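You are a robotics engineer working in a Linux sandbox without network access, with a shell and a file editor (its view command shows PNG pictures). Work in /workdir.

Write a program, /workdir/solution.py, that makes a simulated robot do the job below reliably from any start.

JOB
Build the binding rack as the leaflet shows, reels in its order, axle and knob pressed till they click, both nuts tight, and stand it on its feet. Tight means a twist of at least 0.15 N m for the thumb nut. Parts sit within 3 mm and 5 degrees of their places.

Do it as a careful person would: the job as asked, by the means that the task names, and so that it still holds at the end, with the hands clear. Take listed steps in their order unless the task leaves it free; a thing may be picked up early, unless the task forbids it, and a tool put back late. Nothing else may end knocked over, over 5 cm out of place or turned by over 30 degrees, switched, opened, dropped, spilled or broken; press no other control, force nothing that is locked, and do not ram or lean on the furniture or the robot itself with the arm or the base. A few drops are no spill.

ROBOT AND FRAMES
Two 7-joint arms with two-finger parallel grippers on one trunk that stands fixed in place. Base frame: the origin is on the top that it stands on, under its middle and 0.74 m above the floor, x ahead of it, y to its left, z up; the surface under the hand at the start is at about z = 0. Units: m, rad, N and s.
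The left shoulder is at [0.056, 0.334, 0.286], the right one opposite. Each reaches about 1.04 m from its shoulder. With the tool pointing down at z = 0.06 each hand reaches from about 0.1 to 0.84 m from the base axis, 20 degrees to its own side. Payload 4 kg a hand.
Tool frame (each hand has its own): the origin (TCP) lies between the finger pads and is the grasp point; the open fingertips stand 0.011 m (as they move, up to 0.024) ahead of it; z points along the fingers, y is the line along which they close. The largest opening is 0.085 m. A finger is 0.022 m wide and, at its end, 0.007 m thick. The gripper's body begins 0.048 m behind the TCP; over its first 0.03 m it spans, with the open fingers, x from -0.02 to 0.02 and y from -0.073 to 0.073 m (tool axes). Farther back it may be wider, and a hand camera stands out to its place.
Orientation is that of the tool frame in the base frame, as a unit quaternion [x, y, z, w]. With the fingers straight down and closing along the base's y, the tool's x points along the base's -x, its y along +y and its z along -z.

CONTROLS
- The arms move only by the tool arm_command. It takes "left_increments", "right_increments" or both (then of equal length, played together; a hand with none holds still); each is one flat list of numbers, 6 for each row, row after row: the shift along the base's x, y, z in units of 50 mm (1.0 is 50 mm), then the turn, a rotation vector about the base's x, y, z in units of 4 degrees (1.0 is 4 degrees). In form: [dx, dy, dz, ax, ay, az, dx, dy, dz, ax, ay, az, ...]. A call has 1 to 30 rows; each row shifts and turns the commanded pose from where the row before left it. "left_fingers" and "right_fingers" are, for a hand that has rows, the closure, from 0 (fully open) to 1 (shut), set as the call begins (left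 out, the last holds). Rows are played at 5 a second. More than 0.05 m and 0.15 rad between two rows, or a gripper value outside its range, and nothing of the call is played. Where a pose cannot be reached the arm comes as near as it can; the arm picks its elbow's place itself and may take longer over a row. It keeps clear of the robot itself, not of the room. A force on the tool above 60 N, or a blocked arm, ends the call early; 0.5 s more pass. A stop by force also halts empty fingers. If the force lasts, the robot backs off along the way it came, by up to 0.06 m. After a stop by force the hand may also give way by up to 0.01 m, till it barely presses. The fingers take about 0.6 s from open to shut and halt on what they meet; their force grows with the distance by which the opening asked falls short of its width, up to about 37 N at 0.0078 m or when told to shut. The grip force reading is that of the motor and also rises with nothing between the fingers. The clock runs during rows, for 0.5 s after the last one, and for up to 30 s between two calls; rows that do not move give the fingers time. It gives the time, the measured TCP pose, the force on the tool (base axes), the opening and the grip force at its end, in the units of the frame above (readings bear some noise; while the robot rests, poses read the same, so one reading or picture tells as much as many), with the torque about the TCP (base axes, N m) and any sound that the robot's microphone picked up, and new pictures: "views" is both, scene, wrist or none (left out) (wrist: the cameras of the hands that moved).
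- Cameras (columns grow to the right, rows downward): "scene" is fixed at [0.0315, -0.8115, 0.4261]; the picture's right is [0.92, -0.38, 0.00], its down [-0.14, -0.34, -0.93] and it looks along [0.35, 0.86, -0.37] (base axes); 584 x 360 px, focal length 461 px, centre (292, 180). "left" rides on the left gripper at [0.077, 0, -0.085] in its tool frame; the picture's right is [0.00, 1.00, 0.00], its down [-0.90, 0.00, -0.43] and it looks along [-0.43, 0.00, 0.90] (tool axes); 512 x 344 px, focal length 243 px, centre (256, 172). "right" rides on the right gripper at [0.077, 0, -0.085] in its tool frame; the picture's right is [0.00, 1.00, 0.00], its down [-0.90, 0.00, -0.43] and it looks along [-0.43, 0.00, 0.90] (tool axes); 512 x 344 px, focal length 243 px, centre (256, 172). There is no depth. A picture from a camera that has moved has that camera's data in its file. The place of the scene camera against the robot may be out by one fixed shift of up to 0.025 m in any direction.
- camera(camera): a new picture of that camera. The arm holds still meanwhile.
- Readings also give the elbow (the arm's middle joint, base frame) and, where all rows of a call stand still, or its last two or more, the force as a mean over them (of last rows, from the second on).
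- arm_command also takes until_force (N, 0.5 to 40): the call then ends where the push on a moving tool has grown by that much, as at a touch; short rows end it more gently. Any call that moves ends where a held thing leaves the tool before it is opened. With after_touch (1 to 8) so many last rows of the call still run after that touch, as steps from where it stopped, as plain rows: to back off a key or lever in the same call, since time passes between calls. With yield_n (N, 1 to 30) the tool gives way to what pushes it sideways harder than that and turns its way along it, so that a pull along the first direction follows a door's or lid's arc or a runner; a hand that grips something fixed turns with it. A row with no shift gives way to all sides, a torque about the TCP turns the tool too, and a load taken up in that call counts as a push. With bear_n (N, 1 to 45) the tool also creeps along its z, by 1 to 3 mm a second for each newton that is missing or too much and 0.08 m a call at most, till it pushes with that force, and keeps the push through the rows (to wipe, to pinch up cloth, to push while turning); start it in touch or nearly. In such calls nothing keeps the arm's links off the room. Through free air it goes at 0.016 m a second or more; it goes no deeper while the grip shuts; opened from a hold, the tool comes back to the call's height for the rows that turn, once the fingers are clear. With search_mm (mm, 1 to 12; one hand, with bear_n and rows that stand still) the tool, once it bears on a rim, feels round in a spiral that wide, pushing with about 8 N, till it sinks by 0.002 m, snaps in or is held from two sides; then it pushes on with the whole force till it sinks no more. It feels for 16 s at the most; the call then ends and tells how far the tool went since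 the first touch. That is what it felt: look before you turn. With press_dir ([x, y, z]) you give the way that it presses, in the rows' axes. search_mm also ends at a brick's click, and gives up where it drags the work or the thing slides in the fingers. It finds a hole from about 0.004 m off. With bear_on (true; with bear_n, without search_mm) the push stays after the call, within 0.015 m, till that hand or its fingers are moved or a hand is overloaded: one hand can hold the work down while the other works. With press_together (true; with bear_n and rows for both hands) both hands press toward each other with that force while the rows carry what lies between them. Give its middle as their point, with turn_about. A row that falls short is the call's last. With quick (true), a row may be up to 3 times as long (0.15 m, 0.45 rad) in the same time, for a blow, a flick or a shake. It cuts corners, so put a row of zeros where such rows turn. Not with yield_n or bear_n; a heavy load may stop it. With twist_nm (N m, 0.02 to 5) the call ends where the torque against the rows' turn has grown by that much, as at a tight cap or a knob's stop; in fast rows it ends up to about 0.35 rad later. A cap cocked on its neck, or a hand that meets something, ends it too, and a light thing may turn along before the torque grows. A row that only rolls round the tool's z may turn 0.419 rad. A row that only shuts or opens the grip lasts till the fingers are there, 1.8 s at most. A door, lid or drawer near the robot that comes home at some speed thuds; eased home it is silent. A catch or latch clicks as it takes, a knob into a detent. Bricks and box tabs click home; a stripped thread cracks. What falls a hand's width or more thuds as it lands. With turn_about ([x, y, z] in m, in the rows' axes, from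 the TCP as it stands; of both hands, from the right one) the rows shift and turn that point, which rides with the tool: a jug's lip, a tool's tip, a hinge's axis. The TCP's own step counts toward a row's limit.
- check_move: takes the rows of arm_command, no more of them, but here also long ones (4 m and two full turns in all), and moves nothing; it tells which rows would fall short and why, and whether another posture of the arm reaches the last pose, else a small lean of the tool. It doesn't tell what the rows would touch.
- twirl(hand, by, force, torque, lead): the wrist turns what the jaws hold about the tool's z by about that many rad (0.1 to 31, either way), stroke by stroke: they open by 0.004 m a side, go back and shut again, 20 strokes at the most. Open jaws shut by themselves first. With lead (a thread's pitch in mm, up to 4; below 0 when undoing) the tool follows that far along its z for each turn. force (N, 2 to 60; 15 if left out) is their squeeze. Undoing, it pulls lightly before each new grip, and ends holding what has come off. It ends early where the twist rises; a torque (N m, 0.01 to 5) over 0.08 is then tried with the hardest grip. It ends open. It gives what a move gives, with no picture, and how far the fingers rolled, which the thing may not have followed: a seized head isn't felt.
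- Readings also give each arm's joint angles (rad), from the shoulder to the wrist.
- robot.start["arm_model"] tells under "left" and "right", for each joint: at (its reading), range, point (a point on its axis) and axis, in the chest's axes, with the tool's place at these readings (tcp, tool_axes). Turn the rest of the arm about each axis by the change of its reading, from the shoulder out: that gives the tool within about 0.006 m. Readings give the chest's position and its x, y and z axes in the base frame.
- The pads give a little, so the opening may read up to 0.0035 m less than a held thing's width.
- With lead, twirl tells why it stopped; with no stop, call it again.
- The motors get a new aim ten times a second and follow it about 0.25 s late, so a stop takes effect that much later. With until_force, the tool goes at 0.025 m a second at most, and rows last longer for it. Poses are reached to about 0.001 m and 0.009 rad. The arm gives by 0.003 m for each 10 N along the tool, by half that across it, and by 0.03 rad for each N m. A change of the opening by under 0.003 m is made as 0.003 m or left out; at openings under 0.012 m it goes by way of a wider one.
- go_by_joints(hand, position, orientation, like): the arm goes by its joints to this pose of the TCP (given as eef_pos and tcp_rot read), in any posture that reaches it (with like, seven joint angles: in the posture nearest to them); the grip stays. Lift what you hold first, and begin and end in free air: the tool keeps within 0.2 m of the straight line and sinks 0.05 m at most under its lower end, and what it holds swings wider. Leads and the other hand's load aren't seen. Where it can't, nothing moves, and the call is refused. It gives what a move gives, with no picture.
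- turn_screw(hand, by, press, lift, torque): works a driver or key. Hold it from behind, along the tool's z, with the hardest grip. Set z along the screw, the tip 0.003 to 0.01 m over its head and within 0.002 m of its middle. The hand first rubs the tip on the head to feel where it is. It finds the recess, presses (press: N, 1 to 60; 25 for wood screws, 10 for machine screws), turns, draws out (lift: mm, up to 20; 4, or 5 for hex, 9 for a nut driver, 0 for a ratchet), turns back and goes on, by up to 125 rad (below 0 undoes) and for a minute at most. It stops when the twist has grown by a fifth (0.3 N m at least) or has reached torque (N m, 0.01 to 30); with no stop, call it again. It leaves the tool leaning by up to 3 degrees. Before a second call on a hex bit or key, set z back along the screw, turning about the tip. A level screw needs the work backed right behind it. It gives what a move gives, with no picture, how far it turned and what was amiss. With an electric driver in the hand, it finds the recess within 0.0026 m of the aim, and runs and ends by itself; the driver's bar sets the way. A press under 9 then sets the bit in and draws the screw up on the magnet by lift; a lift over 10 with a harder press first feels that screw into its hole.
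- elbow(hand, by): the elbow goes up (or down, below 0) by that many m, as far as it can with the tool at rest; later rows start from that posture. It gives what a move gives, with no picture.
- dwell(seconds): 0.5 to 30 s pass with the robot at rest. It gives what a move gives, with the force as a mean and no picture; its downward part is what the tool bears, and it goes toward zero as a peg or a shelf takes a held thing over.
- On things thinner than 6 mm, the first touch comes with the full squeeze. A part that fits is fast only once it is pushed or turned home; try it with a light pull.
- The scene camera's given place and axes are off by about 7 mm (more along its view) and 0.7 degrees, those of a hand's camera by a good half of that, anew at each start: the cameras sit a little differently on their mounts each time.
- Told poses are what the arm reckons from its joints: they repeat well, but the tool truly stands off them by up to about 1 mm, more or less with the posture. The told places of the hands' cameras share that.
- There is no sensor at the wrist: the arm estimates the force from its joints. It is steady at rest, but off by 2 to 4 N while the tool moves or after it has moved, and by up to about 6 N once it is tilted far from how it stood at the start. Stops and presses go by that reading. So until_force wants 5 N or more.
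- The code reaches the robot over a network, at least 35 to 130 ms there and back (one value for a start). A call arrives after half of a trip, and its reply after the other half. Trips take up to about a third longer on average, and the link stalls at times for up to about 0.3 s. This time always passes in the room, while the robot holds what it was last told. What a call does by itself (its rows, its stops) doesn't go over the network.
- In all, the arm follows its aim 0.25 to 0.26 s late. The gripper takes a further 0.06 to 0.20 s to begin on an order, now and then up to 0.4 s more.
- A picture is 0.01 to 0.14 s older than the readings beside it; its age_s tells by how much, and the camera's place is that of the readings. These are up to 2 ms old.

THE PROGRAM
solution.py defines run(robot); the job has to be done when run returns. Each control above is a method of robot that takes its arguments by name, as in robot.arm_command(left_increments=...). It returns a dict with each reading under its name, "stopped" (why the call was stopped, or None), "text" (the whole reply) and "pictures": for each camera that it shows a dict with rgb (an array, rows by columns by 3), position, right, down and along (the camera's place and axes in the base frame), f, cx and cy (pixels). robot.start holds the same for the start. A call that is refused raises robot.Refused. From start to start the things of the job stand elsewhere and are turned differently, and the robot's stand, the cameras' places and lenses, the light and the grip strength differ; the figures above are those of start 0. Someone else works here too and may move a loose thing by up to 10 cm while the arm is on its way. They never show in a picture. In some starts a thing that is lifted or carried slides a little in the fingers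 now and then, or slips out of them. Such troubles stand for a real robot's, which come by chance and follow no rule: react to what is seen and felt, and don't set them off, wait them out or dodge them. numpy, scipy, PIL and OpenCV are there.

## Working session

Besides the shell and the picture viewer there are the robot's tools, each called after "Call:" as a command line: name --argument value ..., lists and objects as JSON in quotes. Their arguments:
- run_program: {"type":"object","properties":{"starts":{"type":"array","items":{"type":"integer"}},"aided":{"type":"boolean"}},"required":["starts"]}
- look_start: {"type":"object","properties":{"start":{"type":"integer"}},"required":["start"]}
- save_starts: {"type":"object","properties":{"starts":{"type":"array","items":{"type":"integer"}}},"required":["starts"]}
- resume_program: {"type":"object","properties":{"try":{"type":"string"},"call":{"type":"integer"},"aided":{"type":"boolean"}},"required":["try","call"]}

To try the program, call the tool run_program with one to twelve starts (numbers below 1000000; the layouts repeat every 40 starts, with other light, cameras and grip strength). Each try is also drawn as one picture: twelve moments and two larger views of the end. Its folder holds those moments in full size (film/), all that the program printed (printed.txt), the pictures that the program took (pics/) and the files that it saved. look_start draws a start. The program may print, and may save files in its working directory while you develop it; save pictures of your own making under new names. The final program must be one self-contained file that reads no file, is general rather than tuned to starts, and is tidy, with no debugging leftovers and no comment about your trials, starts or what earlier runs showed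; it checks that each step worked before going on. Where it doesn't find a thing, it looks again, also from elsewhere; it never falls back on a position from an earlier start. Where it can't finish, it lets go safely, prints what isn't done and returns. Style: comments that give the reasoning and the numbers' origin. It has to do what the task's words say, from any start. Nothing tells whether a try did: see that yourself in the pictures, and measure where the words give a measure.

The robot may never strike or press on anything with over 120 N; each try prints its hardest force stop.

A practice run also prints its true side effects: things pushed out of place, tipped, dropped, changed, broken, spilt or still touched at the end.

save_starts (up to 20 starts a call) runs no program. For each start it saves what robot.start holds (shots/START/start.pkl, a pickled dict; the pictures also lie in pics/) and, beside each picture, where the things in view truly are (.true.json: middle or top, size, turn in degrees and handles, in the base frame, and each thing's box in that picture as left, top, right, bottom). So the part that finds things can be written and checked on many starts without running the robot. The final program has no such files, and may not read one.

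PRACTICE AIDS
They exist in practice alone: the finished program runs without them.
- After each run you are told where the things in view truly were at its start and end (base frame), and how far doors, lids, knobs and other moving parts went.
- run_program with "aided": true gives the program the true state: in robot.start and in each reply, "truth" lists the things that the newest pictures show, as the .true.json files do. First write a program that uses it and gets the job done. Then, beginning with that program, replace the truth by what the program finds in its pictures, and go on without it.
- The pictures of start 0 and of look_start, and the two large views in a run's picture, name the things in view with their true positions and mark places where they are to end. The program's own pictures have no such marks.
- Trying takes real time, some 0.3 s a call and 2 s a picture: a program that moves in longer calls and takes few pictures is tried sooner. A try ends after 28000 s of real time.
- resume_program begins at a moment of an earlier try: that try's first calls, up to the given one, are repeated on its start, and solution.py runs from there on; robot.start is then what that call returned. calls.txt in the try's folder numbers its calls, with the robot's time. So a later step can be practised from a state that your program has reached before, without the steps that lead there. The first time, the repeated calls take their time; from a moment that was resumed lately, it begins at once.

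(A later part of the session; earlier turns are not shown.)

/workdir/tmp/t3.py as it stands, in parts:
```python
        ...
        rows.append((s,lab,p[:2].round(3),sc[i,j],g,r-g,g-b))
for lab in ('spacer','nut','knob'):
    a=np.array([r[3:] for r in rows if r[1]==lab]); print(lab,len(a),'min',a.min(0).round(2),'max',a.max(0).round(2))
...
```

```bash
cd /workdir && sed -i "s/for lab in ('spacer','nut','knob'):/for lab in ('spacer',):/" tmp/t3.py && ./py tmp/t3.py | awk 'NR<=1 || $0 !~ /sleeve|reel/' | cut -c1-100 | paste - - 
```

```text
spacer 70 min [ 0.84 -1.11  0.13  0.02] max [ 0.95 -0.52  0.31  0.17]	0 ? [0.04  0.043] [ 0.62 -0.4  -0.03 -0.03]
0 ? [ 0.048 -0.031] [ 0.67 -0.68  0.01 -0.02]	0 ? [0.056 0.007] [ 0.56 -0.21  0.02  0.03]
0 ? [ 0.072 -0.281] [ 0.5  -0.25 -0.   -0.01]	0 ? [0.088 0.385] [ 0.62 -0.29  0.   -0.03]
0 ? [ 0.1   -0.375] [ 0.55 -0.26 -0.03 -0.03]	0 ? [ 0.102 -0.305] [ 0.52 -0.23  0.03  0.01]
0 ? [ 0.108 -0.333] [ 0.49 -0.28  0.04  0.01]	0 ? [0.108 0.337] [ 0.53 -0.26  0.06  0.03]
0 ? [ 0.142 -0.249] [ 0.57 -0.44  0.54  0.01]	0 ? [ 0.172 -0.205] [ 0.47 -0.25  0.13  0.  ]
0 ? [ 0.176 -0.151] [ 0.53 -0.55 -0.07  0.  ]	0 ? [ 0.18  -0.125] [ 0.49 -0.59 -0.06  0.  ]
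0 ? [ 0.19  -0.247] [ 0.52 -0.37  0.1   0.01]	0 ? [ 0.192 -0.217] [ 0.47 -0.69  0.25  0.01]
0 ? [0.218 0.285] [ 0.54 -0.26 -0.18 -0.22]	0 ? [0.236 0.219] [ 0.54 -0.45 -0.12 -0.2 ]
0 ? [0.304 0.041] [ 0.5  -0.28 -0.08 -0.08]	0 ? [0.304 0.097] [ 0.51 -0.14 -0.15 -0.11]
0 ? [0.336 0.001] [ 0.52 -0.12  0.2   0.21]	0 ? [ 0.362 -0.237] [ 0.52 -0.07  0.2   0.26]
0 ? [0.362 0.419] [ 0.87 -0.77  0.37  0.77]	0 ? [ 0.39  -0.239] [ 0.52 -0.16  0.16  0.19]
0 ? [ 0.402 -0.327] [ 0.84 -0.84  0.03 -0.03]	0 ? [0.456 0.167] [ 0.52 -0.15  0.22  0.17]
0 ? [0.592 0.271] [ 0.75 -0.51  0.35  0.99]	0 ? [0.716 0.633] [ 0.77 -0.31  0.09  0.08]
10 ? [-0.037  0.049] [ 0.52 -0.28  0.01 -0.  ]	10 ? [0.039 0.047] [ 0.57 -0.38 -0.01 -0.02]
10 ? [ 0.049 -0.023] [ 0.69 -0.67  0.03 -0.  ]	10 ? [0.053 0.103] [0.47 0.02 0.19 0.17]
10 ? [ 0.055 -0.285] [ 0.67 -0.35  0.05  0.01]	10 ? [0.055 0.021] [ 0.61 -0.68  0.09  0.05]
10 ? [0.057 0.203] [ 0.61 -0.49 -0.11 -0.13]	10 ? [0.077 0.111] [ 0.54 -0.38  0.17  0.07]
10 ? [0.077 0.139] [ 0.63 -0.54 -0.02 -0.14]	10 ? [0.085 0.391] [ 0.66 -0.5   0.05  0.02]
10 ? [ 0.093 -0.295] [ 0.58 -0.33  0.02 -0.02]	10 ? [0.105 0.321] [ 0.57 -0.23  0.02 -0.  ]
10 ? [0.139 0.187] [ 0.57 -0.28  0.16  0.08]	10 ? [ 0.193 -0.559] [ 0.47 -0.27  0.19 -0.28]
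10 ? [ 0.195 -0.437] [ 0.48 -0.33  0.45 -0.01]	10 ? [ 0.209 -0.505] [ 0.6  -0.65  0.01 -0.13]
10 ? [ 0.209 -0.025] [ 0.48 -0.17  0.13  0.06]	10 ? [ 0.219 -0.125] [ 0.47 -0.21 -0.15 -0.13]
10 ? [ 0.237 -0.397] [ 0.53 -0.76  0.42  0.05]	10 ? [ 0.249 -0.427] [ 0.45 -0.2  -0.05  0.  ]
10 ? [ 0.275 -0.135] [ 0.51 -0.18  0.18  0.13]	10 ? [ 0.335 -0.537] [ 0.5  -0.   -0.3   0.01]
10 ? [0.337 0.391] [ 0.86 -0.73  0.42  0.99]	10 ? [ 0.343 -0.069] [ 0.89 -0.83  0.01 -0.04]
10 ? [ 0.351 -0.479] [ 0.55 -0.36 -0.14  0.01]	10 ? [0.387 0.037] [ 0.59 -0.36  0.13  0.04]
10 ? [ 0.453 -0.543] [ 0.5  -0.21  0.22  0.4 ]	10 ? [ 0.479 -0.537] [ 0.48 -0.32  0.17  0.1 ]
10 ? [0.525 0.305] [ 0.86 -0.68  0.51  1.16]	1 ? [-0.035  0.269] [ 0.76 -0.24  0.25  0.87]
1 ? [ 0.007 -0.243] [ 0.45  0.   -0.28  0.01]	1 ? [0.039 0.045] [ 0.53 -0.3  -0.01 -0.03]
1 ? [ 0.053 -0.029] [ 0.6  -0.42  0.02 -0.01]	1 ? [ 0.053 -0.003] [ 0.54 -0.17  0.04  0.02]
1 ? [0.055 0.289] [ 0.51 -0.26  0.02 -0.  ]	1 ? [ 0.061 -0.241] [ 0.57 -0.63 -0.27  0.01]
1 ? [ 0.061 -0.213] [ 0.58 -0.64 -0.14 -0.01]	1 ? [0.091 0.299] [ 0.56 -0.31  0.01  0.01]
1 ? [0.093 0.379] [ 0.64 -0.31  0.   -0.02]	1 ? [ 0.095 -0.301] [ 0.58 -0.19  0.03  0.01]
1 ? [0.097 0.131] [0.85 0.2  0.08 0.43]	1 ? [ 0.099 -0.377] [ 0.5  -0.21 -0.01 -0.  ]
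1 ? [0.105 0.329] [ 0.56 -0.18  0.05  0.03]	1 ? [ 0.107 -0.323] [ 0.56 -0.33  0.07  0.04]
1 ? [0.125 0.679] [ 0.64 -0.11  0.21  0.33]	1 ? [0.143 0.639] [ 0.46 -0.25 -0.09 -0.18]
1 ? [0.171 0.561] [ 0.47 -0.36  0.25  0.22]	1 ? [ 0.177 -0.205] [ 0.55 -0.41  0.02  0.01]
1 ? [ 0.177 -0.171] [ 0.56 -0.72  0.05 -0.09]	1 ? [0.205 0.623] [ 0.54 -0.62  0.04 -0.17]
1 ? [0.249 0.003] [ 0.58 -0.46  0.59  0.01]	1 ? [0.251 0.647] [ 0.57 -0.26  0.25  0.16]
1 ? [ 0.269 -0.229] [0.54 0.14 0.22 0.51]	1 ? [0.281 0.365] [ 0.47 -0.32  0.05  0.01]
1 ? [ 0.285 -0.185] [0.53 0.04 0.19 0.26]	1 ? [ 0.291 -0.035] [ 0.51 -0.59  0.18  0.02]
1 ? [0.303 0.145] [ 0.55 -0.36 -0.06 -0.11]	1 ? [ 0.309 -0.229] [ 0.6  -0.02  0.17  0.31]
1 ? [0.327 0.255] [ 0.47 -0.13  0.15  0.04]	1 ? [0.343 0.079] [0.53 0.09 0.23 0.15]
1 ? [0.367 0.149] [ 0.47 -0.37 -0.08 -0.19]	1 ? [ 0.373 -0.113] [ 0.87 -0.84  0.02 -0.04]
1 ? [0.391 0.485] [ 0.47 -0.05  0.21  0.33]	1 ? [0.395 0.189] [ 0.47 -0.17  0.17  0.24]
1 ? [0.629 0.359] [ 0.6  -0.12  0.05  0.02]	12 ? [ 0.045 -0.037] [ 0.59 -0.6  -0.   -0.04]
12 ? [0.055 0.027] [ 0.59 -0.36 -0.04 -0.05]	12 ? [0.061 0.287] [ 0.51 -0.25  0.02 -0.01]
12 ? [ 0.085 -0.159] [ 0.45  0.01 -0.34 -0.  ]	12 ? [0.089 0.377] [ 0.49  0.06 -0.02 -0.01]
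12 ? [ 0.091 -0.383] [ 0.45 -0.18 -0.01 -0.02]	12 ? [0.097 0.419] [ 0.87 -0.54  0.38  1.17]
12 ? [ 0.105 -0.311] [ 0.5  -0.21  0.01  0.  ]	12 ? [0.105 0.343] [ 0.47 -0.3   0.01 -0.09]
12 ? [ 0.123 -0.037] [ 0.47 -0.45  0.22  0.3 ]	12 ? [ 0.133 -0.191] [ 0.53 -0.52 -0.19 -0.  ]
12 ? [ 0.135 -0.163] [ 0.6  -0.59 -0.17  0.01]	12 ? [0.141 0.349] [ 0.46 -0.03  0.13  0.3 ]
12 ? [0.225 0.261] [ 0.46 -0.2   0.11  0.02]	12 ? [0.233 0.319] [ 0.5  -0.44 -0.11 -0.23]
12 ? [0.243 0.147] [ 0.57 -0.57  0.1  -0.1 ]	12 ? [0.259 0.733] [ 0.47 -0.14  0.01  0.05]
12 ? [0.261 0.357] [0.56 0.09 0.21 0.2 ]	12 ? [ 0.313 -0.021] [ 0.89 -0.72  0.01 -0.06]
12 ? [0.349 0.109] [ 0.51 -0.12  0.19  0.14]	12 ? [0.353 0.363] [ 0.9  -0.52  0.31  0.86]
12 ? [0.365 0.241] [ 0.47 -0.21  0.16  0.06]	12 ? [0.379 0.149] [ 0.53 -0.32 -0.11 -0.16]
12 ? [0.379 0.211] [ 0.47 -0.21 -0.07 -0.22]	12 ? [0.407 0.559] [ 0.46 -0.13  0.12  0.2 ]
12 ? [0.437 0.161] [ 0.53 -0.18  0.24  0.1 ]	12 ? [0.459 0.593] [ 0.66 -0.4   0.14  0.11]
12 ? [0.489 0.543] [ 0.53 -0.6   0.25  0.09]	12 ? [ 0.495 -0.241] [ 0.66 -0.34  0.38  0.01]
12 ? [ 0.495 -0.195] [ 0.49 -0.37  0.33 -0.01]	13 ? [-0.037  0.049] [ 0.49 -0.27  0.01 -0.01]
13 ? [-0.001 -0.459] [ 0.78 -0.07 -0.7   0.01]	13 ? [0.035 0.051] [ 0.6  -0.38 -0.   -0.02]
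13 ? [ 0.045 -0.425] [ 0.61 -0.78 -0.39  0.  ]	13 ? [ 0.049 -0.023] [ 0.66 -0.64  0.02 -0.  ]
13 ? [ 0.053 -0.285] [ 0.7  -0.45  0.04  0.01]	13 ? [0.055 0.019] [ 0.59 -0.73  0.08  0.04]
13 ? [0.055 0.193] [ 0.86 -0.17  0.28  1.  ]	13 ? [0.087 0.389] [ 0.73 -0.5   0.07  0.01]
13 ? [ 0.093 -0.295] [ 0.53 -0.37  0.02 -0.01]	13 ? [0.099 0.305] [ 0.53 -0.25  0.02 -0.01]
13 ? [ 0.107 -0.067] [ 0.45 -0.24  0.18 -0.26]	13 ? [0.109 0.337] [ 0.55 -0.3   0.04  0.03]
13 ? [ 0.143 -0.037] [ 0.55 -0.64  0.14 -0.2 ]	13 ? [ 0.157 -0.067] [ 0.48 -0.63  0.04 -0.11]
13 ? [0.187 0.053] [ 0.54 -0.12  0.2   0.1 ]	13 ? [0.189 0.105] [ 0.5  -0.16 -0.13 -0.13]
13 ? [ 0.195 -0.597] [0.49 0.08 0.16 0.42]	13 ? [ 0.207 -0.545] [ 0.46 -0.24  0.26  0.45]
13 ? [0.245 0.133] [ 0.52 -0.29 -0.19 -0.09]	13 ? [0.293 0.127] [0.6  0.02 0.16 0.13]
13 ? [ 0.303 -0.389] [ 0.53 -0.75  0.33  0.03]	13 ? [ 0.315 -0.045] [ 0.56 -0.12  0.21  0.24]
13 ? [ 0.323 -0.149] [ 0.56 -0.29 -0.19 -0.2 ]	13 ? [ 0.339 -0.087] [ 0.52 -0.3  -0.11 -0.22]
13 ? [ 0.395 -0.135] [0.49 0.03 0.21 0.11]	13 ? [0.447 0.273] [ 0.5  -0.1   0.24  0.35]
13 ? [0.491 0.139] [ 0.79 -0.39  0.32  0.88]	14 ? [ 0.051 -0.025] [ 0.66 -0.52  0.   -0.02]
14 ? [0.051 0.033] [ 0.56 -0.3  -0.01 -0.03]	14 ? [ 0.083 -0.289] [ 0.5  -0.24  0.03 -0.02]
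14 ? [0.091 0.381] [ 0.6  -0.1  -0.14 -0.01]	14 ? [0.099 0.309] [ 0.52 -0.21  0.02 -0.01]
14 ? [ 0.107 -0.317] [ 0.51 -0.21  0.04  0.  ]	14 ? [0.107 0.343] [ 0.52 -0.09  0.03  0.02]
14 ? [0.121 0.529] [ 0.63 -0.07  0.23  0.29]	14 ? [0.131 0.399] [ 0.49 -0.24  0.31  0.31]
14 ? [0.149 0.437] [ 0.51 -0.49 -0.07 -0.03]	14 ? [0.149 0.525] [ 0.45 -0.35  0.23  0.14]
14 ? [0.155 0.499] [ 0.51 -0.46 -0.01 -0.21]	14 ? [0.167 0.145] [ 0.84 -0.86 -0.02 -0.07]
14 ? [0.217 0.443] [ 0.49 -0.26  0.27  0.21]	14 ? [ 0.261 -0.279] [ 0.51 -0.39  0.12 -0.11]
14 ? [0.281 0.413] [ 0.86 -0.62  0.51  1.17]	14 ? [0.309 0.181] [ 0.52 -0.33  0.2   0.25]
14 ? [0.311 0.207] [ 0.51 -0.14  0.23  0.18]	14 ? [0.333 0.085] [ 0.49 -0.03 -0.25  0.01]
14 ? [0.335 0.033] [ 0.59 -0.29 -0.3   0.  ]	14 ? [ 0.345 -0.159] [ 0.51 -0.38  0.27  0.01]
14 ? [0.361 0.035] [ 0.53 -0.23 -0.33 -0.  ]	14 ? [0.381 0.281] [0.48 0.06 0.23 0.16]
14 ? [0.383 0.331] [ 0.48 -0.07  0.23  0.17]	14 ? [0.405 0.219] [ 0.54 -0.19 -0.09 -0.25]
14 ? [ 0.411 -0.275] [ 0.55 -0.06  0.25  0.31]	14 ? [ 0.417 -0.319] [0.5  0.09 0.23 0.42]
14 ? [0.427 0.333] [ 0.5  -0.05  0.19  0.1 ]	14 ? [0.433 0.171] [ 0.54 -0.16  0.17  0.18]
14 ? [0.543 0.439] [ 0.91 -0.65  0.49  1.29]	14 ? [0.733 0.585] [ 0.54  0.58 -0.05 -0.04]
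17 ? [-0.035  0.055] [ 0.67 -0.44  0.01 -0.01]	17 ? [0.035 0.051] [ 0.61 -0.41  0.   -0.03]
17 ? [ 0.047 -0.283] [ 0.54 -0.29  0.02 -0.  ]	17 ? [ 0.055 -0.017] [ 0.63 -0.56  0.01 -0.01]
17 ? [0.055 0.019] [ 0.63 -0.6   0.07  0.05]	17 ? [ 0.081 -0.289] [ 0.57 -0.33  0.03 -0.02]
17 ? [0.081 0.393] [ 0.66 -0.43  0.07 -0.01]	17 ? [0.083 0.157] [ 0.5  -0.17 -0.19 -0.13]
17 ? [0.105 0.319] [ 0.55 -0.23  0.01  0.  ]	17 ? [0.107 0.257] [ 0.49 -0.38  0.1   0.02]
17 ? [0.127 0.201] [ 0.51 -0.48  0.08 -0.15]	17 ? [0.135 0.137] [ 0.58 -0.07  0.21  0.22]
17 ? [ 0.173 -0.187] [ 0.54 -0.68  0.02 -0.07]	17 ? [ 0.177 -0.213] [ 0.51 -0.6   0.02 -0.09]
17 ? [0.177 0.019] [ 0.9  -0.21  0.18  0.77]	17 ? [ 0.183 -0.115] [ 0.88 -0.94  0.01 -0.04]
17 ? [ 0.187 -0.405] [ 0.56 -0.58  0.61 -0.04]	17 ? [ 0.227 -0.361] [ 0.54 -0.86  0.57  0.06]
17 ? [0.243 0.211] [ 0.85 -0.36  0.35  1.06]	17 ? [ 0.283 -0.303] [0.58 0.2  0.17 0.44]
17 ? [ 0.289 -0.261] [ 0.46 -0.02  0.17  0.25]	17 ? [ 0.323 -0.267] [ 0.5  -0.02  0.17  0.31]
17 ? [ 0.343 -0.145] [ 0.53 -0.26 -0.07 -0.13]	17 ? [ 0.369 -0.479] [ 0.63 -0.39 -0.37  0.03]
17 ? [ 0.397 -0.477] [ 0.52 -0.47 -0.2   0.01]	17 ? [ 0.399 -0.169] [ 0.5  -0.27 -0.11 -0.1 ]
17 ? [ 0.399 -0.093] [ 0.51 -0.03  0.2   0.13]	17 ? [ 0.415 -0.213] [ 0.46 -0.02  0.21  0.14]
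17 ? [0.469 0.239] [ 0.58 -0.13  0.17  0.29]	17 ? [ 0.477 -0.007] [ 0.53 -0.11  0.21  0.22]
17 ? [0.507 0.037] [ 0.48 -0.71  0.27  0.08]	17 ? [0.509 0.081] [ 0.55 -0.49  0.25 -0.05]
2 ? [0.045 0.038] [ 0.57 -0.38  0.01 -0.02]	2 ? [ 0.051 -0.028] [ 0.71 -0.67  0.01 -0.02]
2 ? [ 0.085 -0.288] [ 0.54 -0.28  0.02 -0.  ]	2 ? [0.089 0.382] [ 0.67 -0.16 -0.   -0.02]
2 ? [0.105 0.338] [ 0.57 -0.13  0.04  0.03]	2 ? [0.135 0.044] [ 0.48 -0.04  0.17  0.32]
2 ? [0.151 0.17 ] [ 0.49 -0.25  0.19  0.08]	2 ? [0.161 0.144] [ 0.62 -0.45 -0.13 -0.08]
2 ? [0.167 0.078] [ 0.54 -0.34 -0.17  0.03]	2 ? [ 0.191 -0.052] [0.53 0.09 0.25 0.46]
2 ? [0.229 0.104] [ 0.56 -0.04  0.23  0.18]	2 ? [ 0.233 -0.082] [ 0.47 -0.19  0.24  0.39]
2 ? [ 0.237 -0.06 ] [ 0.47 -0.28  0.19  0.3 ]	2 ? [ 0.245 -0.166] [ 0.54 -0.49  0.13  0.  ]
2 ? [ 0.289 -0.268] [ 0.48  0.   -0.37  0.01]	2 ? [ 0.299 -0.218] [ 0.45 -0.19 -0.19  0.01]
2 ? [0.317 0.248] [0.81 0.08 0.23 0.77]	2 ? [0.345 0.016] [ 0.54 -0.07  0.2   0.17]
2 ? [0.353 0.148] [ 0.53 -0.14  0.22  0.19]	2 ? [0.375 0.112] [ 0.48 -0.19 -0.2  -0.12]
2 ? [0.377 0.054] [ 0.55 -0.28 -0.13 -0.17]	2 ? [ 0.403 -0.232] [ 0.48 -0.4   0.05 -0.07]
2 ? [0.413 0.258] [ 0.5  -0.15  0.18  0.15]	2 ? [0.437 0.074] [ 0.49 -0.11  0.26  0.11]
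2 ? [0.437 0.094] [0.49 0.06 0.23 0.11]	2 ? [ 0.459 -0.028] [ 0.87 -0.88  0.02 -0.05]
2 ? [0.553 0.33 ] [ 0.85 -0.74  0.53  1.29]	2 ? [0.707 0.478] [ 0.59  0.26 -0.04 -0.03]
2 ? [0.733 0.524] [ 0.51  0.4  -0.04 -0.03]	22 ? [-0.006 -0.226] [ 0.55 -0.   -0.36 -0.01]
22 ? [0.04  0.044] [ 0.66 -0.42 -0.02 -0.02]	22 ? [ 0.046 -0.22 ] [ 0.59 -0.7  -0.27  0.03]
22 ? [ 0.046 -0.192] [ 0.56 -0.6  -0.18  0.  ]	22 ? [ 0.046 -0.03 ] [ 0.55 -0.66 -0.06  0.08]
22 ? [0.056 0.014] [ 0.56 -0.47  0.04  0.07]	22 ? [ 0.06  -0.284] [ 0.6  -0.31  0.02 -0.  ]
22 ? [0.088 0.296] [ 0.58 -0.37  0.04  0.01]	22 ? [0.088 0.382] [ 0.64 -0.13  0.02 -0.02]
22 ? [ 0.092 -0.296] [ 0.57 -0.31  0.01 -0.01]	22 ? [ 0.1   -0.376] [ 0.46 -0.18 -0.02 -0.02]
22 ? [ 0.106 -0.332] [ 0.53 -0.28  0.05  0.02]	22 ? [0.106 0.328] [ 0.57 -0.32  0.05  0.03]
22 ? [ 0.13  -0.056] [ 0.55 -0.82  0.02 -0.07]	22 ? [0.176 0.272] [ 0.5  -0.14  0.15  0.23]
22 ? [ 0.178 -0.408] [0.62 0.01 0.18 0.5 ]	22 ? [ 0.186 -0.358] [ 0.48 -0.02  0.22  0.37]
22 ? [0.186 0.064] [ 0.48 -0.18  0.17  0.16]	22 ? [ 0.204 -0.128] [ 0.85 -0.93  0.02 -0.03]
22 ? [ 0.216 -0.368] [ 0.49 -0.17  0.25  0.35]	22 ? [0.216 0.064] [ 0.55 -0.25 -0.08 -0.15]
22 ? [0.264 0.238] [ 0.59 -0.35 -0.13 -0.09]	22 ? [0.266 0.402] [ 0.62 -0.61  0.49  1.  ]
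22 ? [0.276 0.086] [ 0.61 -0.31 -0.14 -0.18]	22 ? [0.278 0.194] [0.62 0.02 0.19 0.14]
22 ? [0.292 0.28 ] [ 0.47 -0.31  0.04 -0.15]	22 ? [0.296 0.128] [0.46 0.04 0.17 0.11]
22 ? [0.314 0.49 ] [ 0.77 -0.58  0.54  1.54]	22 ? [ 0.43  -0.424] [ 0.58 -0.68  0.45  0.08]
22 ? [ 0.432 -0.472] [ 0.47 -0.37  0.46 -0.01]	22 ? [0.44  0.166] [0.5  0.02 0.21 0.17]
22 ? [ 0.468 -0.468] [ 0.51 -0.41  0.53  0.01]	3 ? [ 0.024 -0.045] [ 0.52 -0.47  0.02 -0.02]
3 ? [ 0.048 -0.031] [ 0.57 -0.7   0.01 -0.03]	3 ? [0.048 0.039] [ 0.62 -0.4  -0.02 -0.02]
3 ? [0.056 0.007] [ 0.59 -0.36  0.02  0.03]	3 ? [ 0.072 -0.285] [ 0.58 -0.31  0.02 -0.02]
3 ? [0.092 0.383] [ 0.71 -0.28 -0.01 -0.02]	3 ? [0.094 0.299] [ 0.54 -0.27  0.   -0.01]
3 ? [ 0.096 -0.299] [ 0.57 -0.29  0.02 -0.01]	3 ? [ 0.136 -0.051] [ 0.49 -0.8   0.41  0.03]
3 ? [ 0.138 -0.073] [ 0.52 -0.92  0.32  0.07]	3 ? [0.16  0.381] [ 0.64 -0.05  0.26  0.33]
3 ? [0.166 0.165] [ 0.54 -0.45 -0.2   0.  ]	3 ? [0.174 0.137] [ 0.58 -0.62 -0.15  0.01]
3 ? [0.188 0.353] [ 0.52 -0.35 -0.15 -0.21]	3 ? [ 0.202 -0.185] [ 0.85 -0.86  0.03 -0.03]
3 ? [0.254 0.355] [ 0.52 -0.41 -0.13 -0.27]	3 ? [0.258 0.461] [ 0.85 -0.58  0.52  1.13]
3 ? [0.294 0.379] [ 0.5  -0.1   0.11  0.11]	3 ? [ 0.326 -0.255] [0.51 0.1  0.2  0.48]
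3 ? [ 0.33  -0.211] [ 0.56 -0.09  0.22  0.33]	3 ? [0.33  0.557] [ 0.83 -0.78  0.54  1.44]
3 ? [ 0.358 -0.211] [ 0.52 -0.17  0.19  0.27]	3 ? [ 0.364 -0.251] [ 0.47 -0.01  0.16  0.32]
3 ? [0.368 0.139] [ 0.56 -0.24 -0.12 -0.23]	3 ? [0.378 0.507] [ 0.5  -0.12  0.21  0.24]
3 ? [0.394 0.093] [ 0.45 -0.09  0.19  0.16]	3 ? [ 0.398 -0.051] [ 0.56 -0.53  0.22 -0.22]
3 ? [ 0.426 -0.097] [ 0.45 -0.33  0.17 -0.11]	3 ? [0.44  0.267] [ 0.51 -0.09  0.21  0.15]
4 ? [0.045 0.042] [ 0.58 -0.32 -0.04 -0.05]	4 ? [ 0.049 -0.028] [ 0.72 -0.58  0.01  0.  ]
4 ? [0.051 0.284] [ 0.49 -0.22  0.02  0.01]	4 ? [0.087 0.382] [ 0.61 -0.21 -0.03 -0.07]
4 ? [0.091 0.298] [ 0.57 -0.28  0.02  0.01]	4 ? [ 0.097 -0.3  ] [ 0.54 -0.25  0.04 -0.01]
4 ? [0.105 0.332] [ 0.56 -0.    0.03  0.02]	4 ? [ 0.109 -0.328] [ 0.51 -0.2   0.01  0.01]
4 ? [0.135 0.466] [ 0.52 -0.06  0.21  0.21]	4 ? [0.169 0.084] [ 0.56 -0.62 -0.29  0.03]
4 ? [0.189 0.426] [ 0.49 -0.24 -0.16 -0.2 ]	4 ? [0.211 0.392] [0.45 0.13 0.18 0.19]
4 ? [0.221 0.518] [ 0.69 -0.15  0.23  0.35]	4 ? [0.231 0.388] [ 0.48 -0.17  0.23  0.26]
4 ? [0.245 0.456] [ 0.46 -0.3   0.06 -0.13]	4 ? [ 0.281 -0.248] [ 0.47 -0.29  0.3  -0.01]
4 ? [0.307 0.092] [ 0.47 -0.23  0.16  0.09]	4 ? [0.307 0.124] [ 0.48 -0.14  0.17  0.19]
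4 ? [ 0.323 -0.032] [ 0.89 -0.8  -0.02 -0.09]	4 ? [0.333 0.276] [ 0.83 -0.25  0.26  0.95]
4 ? [0.343 0.132] [ 0.48 -0.15 -0.13 -0.23]	4 ? [0.381 0.192] [0.54 0.04 0.22 0.16]
4 ? [0.401 0.124] [ 0.57 -0.22 -0.14 -0.2 ]	4 ? [0.427 0.49 ] [ 0.88 -0.67  0.49  1.32]
4 ? [0.429 0.076] [ 0.48 -0.11  0.17  0.19]	4 ? [ 0.445 -0.25 ] [0.49 0.06 0.2  0.47]
4 ? [ 0.445 -0.208] [ 0.52 -0.01  0.23  0.46]	4 ? [ 0.477 -0.208] [0.5  0.02 0.18 0.42]
4 ? [ 0.483 -0.246] [0.45 0.06 0.2  0.37]	4 ? [0.537 0.516] [ 0.49 -0.25  0.21  0.28]
4 ? [0.673 0.522] [ 0.7  -0.3   0.16  0.13]	6 ? [ 0.021 -0.049] [ 0.55 -0.43  0.    0.01]
6 ? [0.047 0.039] [ 0.57 -0.34 -0.03 -0.02]	6 ? [ 0.049 -0.029] [ 0.63 -0.51  0.01 -0.01]
6 ? [0.055 0.007] [ 0.57 -0.4   0.02  0.02]	6 ? [ 0.059 -0.285] [ 0.5  -0.23  0.03  0.01]
6 ? [0.089 0.381] [ 0.58 -0.17 -0.02 -0.01]	6 ? [ 0.091 -0.217] [ 0.52 -0.57  0.37 -0.02]
6 ? [ 0.095 -0.377] [ 0.46 -0.19 -0.01 -0.03]	6 ? [ 0.095 -0.299] [ 0.6  -0.28 -0.   -0.01]
6 ? [ 0.099 -0.187] [ 0.52 -0.86  0.33  0.07]	6 ? [0.103 0.319] [ 0.58 -0.2   0.   -0.04]
6 ? [0.153 0.075] [0.59 0.03 0.21 0.19]	6 ? [0.177 0.107] [ 0.6  -0.44 -0.13 -0.11]
6 ? [0.177 0.175] [ 0.6  -0.39 -0.15 -0.15]	6 ? [0.185 0.383] [0.55 0.17 0.17 0.22]
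6 ? [ 0.211 -0.105] [ 0.54 -0.03 -0.34  0.  ]	6 ? [0.225 0.327] [ 0.57 -0.27 -0.05 -0.25]
6 ? [ 0.247 -0.103] [ 0.51 -0.39 -0.21  0.  ]	6 ? [0.247 0.133] [ 0.53 -0.11  0.15  0.11]
6 ? [0.257 0.437] [ 0.81 -0.39  0.39  1.02]	6 ? [ 0.259 -0.135] [ 0.46 -0.33 -0.03 -0.  ]
6 ? [0.265 0.299] [ 0.51 -0.08  0.19  0.08]	6 ? [ 0.331 -0.321] [ 0.89 -0.76  0.02 -0.04]
6 ? [ 0.379 -0.159] [0.54 0.03 0.2  0.48]	6 ? [ 0.381 -0.205] [0.46 0.02 0.21 0.47]
6 ? [ 0.387 -0.007] [ 0.53 -0.46  0.25 -0.25]	6 ? [0.387 0.045] [ 0.6  -0.44  0.08 -0.09]
6 ? [0.395 0.533] [ 0.56 -0.12  0.13  0.33]	6 ? [0.397 0.281] [ 0.49 -0.25  0.19  0.11]
6 ? [ 0.411 -0.003] [ 0.46 -0.46  0.29 -0.27]	6 ? [ 0.415 -0.201] [ 0.5  -0.05  0.17  0.3 ]
6 ? [ 0.417 -0.165] [ 0.5  -0.1   0.15  0.23]	6 ? [0.439 0.285] [ 0.45 -0.19  0.22  0.12]
6 ? [ 0.581 -0.307] [ 0.49 -0.17 -0.01 -0.  ]	6 ? [ 0.635 -0.299] [ 0.45  0.34 -0.12 -0.09]
7 ? [ 0.047 -0.028] [ 0.68 -0.55  0.04  0.01]	7 ? [0.051 0.028] [ 0.67 -0.2  -0.33 -0.01]
7 ? [ 0.057 -0.284] [ 0.56 -0.28  0.05 -0.01]	7 ? [0.085 0.384] [ 0.63 -0.28  0.02 -0.02]
7 ? [ 0.099 -0.302] [ 0.53 -0.23  0.02 -0.01]	7 ? [0.101 0.31 ] [ 0.51 -0.24  0.01 -0.  ]
7 ? [ 0.107 -0.328] [ 0.49 -0.26  0.03  0.02]	7 ? [ 0.109 -0.01 ] [ 0.6  -0.58 -0.07  0.07]
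7 ? [0.113 0.19 ] [0.87 0.19 0.08 0.51]	7 ? [0.131 0.462] [ 0.57 -0.09  0.2   0.21]
7 ? [ 0.137 -0.228] [ 0.56 -0.54  0.15 -0.2 ]	7 ? [ 0.141 -0.196] [ 0.58 -0.66  0.1  -0.14]
7 ? [0.157 0.43 ] [ 0.47 -0.31  0.09 -0.1 ]	7 ? [0.191 0.432] [ 0.6  -0.38 -0.12 -0.22]
7 ? [ 0.215 -0.014] [ 0.53 -0.06  0.19  0.14]	7 ? [0.215 0.528] [ 0.68 -0.07  0.14  0.3 ]
7 ? [0.227 0.386] [ 0.53 -0.3   0.11  0.1 ]	7 ? [ 0.229 -0.068] [0.54 0.09 0.11 0.47]
7 ? [0.241 0.022] [ 0.56 -0.29 -0.14 -0.17]	7 ? [0.241 0.082] [ 0.55 -0.24 -0.15 -0.09]
7 ? [ 0.253 -0.068] [ 0.56 -0.14  0.18  0.38]	7 ? [ 0.257 -0.11 ] [ 0.54 -0.2   0.17  0.29]
7 ? [ 0.281 -0.34 ] [ 0.51 -0.35  0.46 -0.01]	7 ? [ 0.301 -0.17 ] [ 0.9  -0.7   0.01 -0.02]
7 ? [0.305 0.062] [0.56 0.06 0.23 0.11]	7 ? [ 0.319 -0.298] [ 0.48 -0.49  0.26  0.03]
7 ? [0.361 0.496] [ 0.84 -0.4   0.38  1.11]	7 ? [0.405 0.442] [ 0.45 -0.07  0.16  0.28]
9 ? [ 0.048 -0.031] [ 0.65 -0.66  0.02  0.01]	9 ? [0.048 0.035] [ 0.62 -0.42 -0.01 -0.02]
9 ? [ 0.072 -0.283] [ 0.5  -0.24 -0.   -0.01]	9 ? [0.09  0.385] [ 0.6  -0.22  0.01 -0.01]
9 ? [ 0.094 -0.295] [ 0.5  -0.24  0.01 -0.01]	9 ? [ 0.1   -0.375] [ 0.55 -0.24 -0.02 -0.03]
9 ? [0.106 0.327] [ 0.55 -0.21  0.05  0.02]	9 ? [ 0.108 -0.333] [ 0.58 -0.28  0.04  0.02]
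9 ? [0.216 0.055] [ 0.55 -0.47  0.63  0.03]	9 ? [0.232 0.439] [ 0.82 -0.52  0.45  1.19]
9 ? [0.234 0.003] [ 0.54 -0.46  0.19 -0.01]	9 ? [0.276 0.149] [ 0.56 -0.61  0.18 -0.22]
9 ? [ 0.306 -0.267] [ 0.52 -0.42 -0.01  0.01]	9 ? [ 0.354 -0.323] [ 0.86 -0.86  0.03 -0.03]
9 ? [0.378 0.037] [ 0.51 -0.08  0.17  0.13]	9 ? [0.384 0.169] [ 0.61 -0.14  0.23  0.26]
9 ? [0.408 0.069] [ 0.52 -0.17 -0.17 -0.23]	9 ? [0.41  0.133] [ 0.53 -0.16 -0.2  -0.16]
9 ? [0.422 0.243] [ 0.45 -0.14  0.21  0.12]	9 ? [ 0.426 -0.247] [ 0.55 -0.18  0.23  0.33]
9 ? [ 0.432 -0.293] [0.47 0.08 0.2  0.51]	9 ? [ 0.458 -0.245] [ 0.49 -0.21  0.16  0.16]
9 ? [0.464 0.243] [ 0.54 -0.2   0.25  0.2 ]	9 ? [ 0.466 -0.285] [0.46 0.09 0.21 0.45]
9 ? [0.6   0.441] [ 0.79 -0.65  0.46  1.26]	9 ? [0.618 0.257] [ 0.5  -0.15 -0.15 -0.28]
9 ? [0.618 0.359] [ 0.64 -0.09  0.2   0.27]	9 ? [0.686 0.277] [ 0.53 -0.05  0.17  0.39]
9 ? [0.706 0.569] [ 0.6   0.16 -0.01 -0.01]	
```

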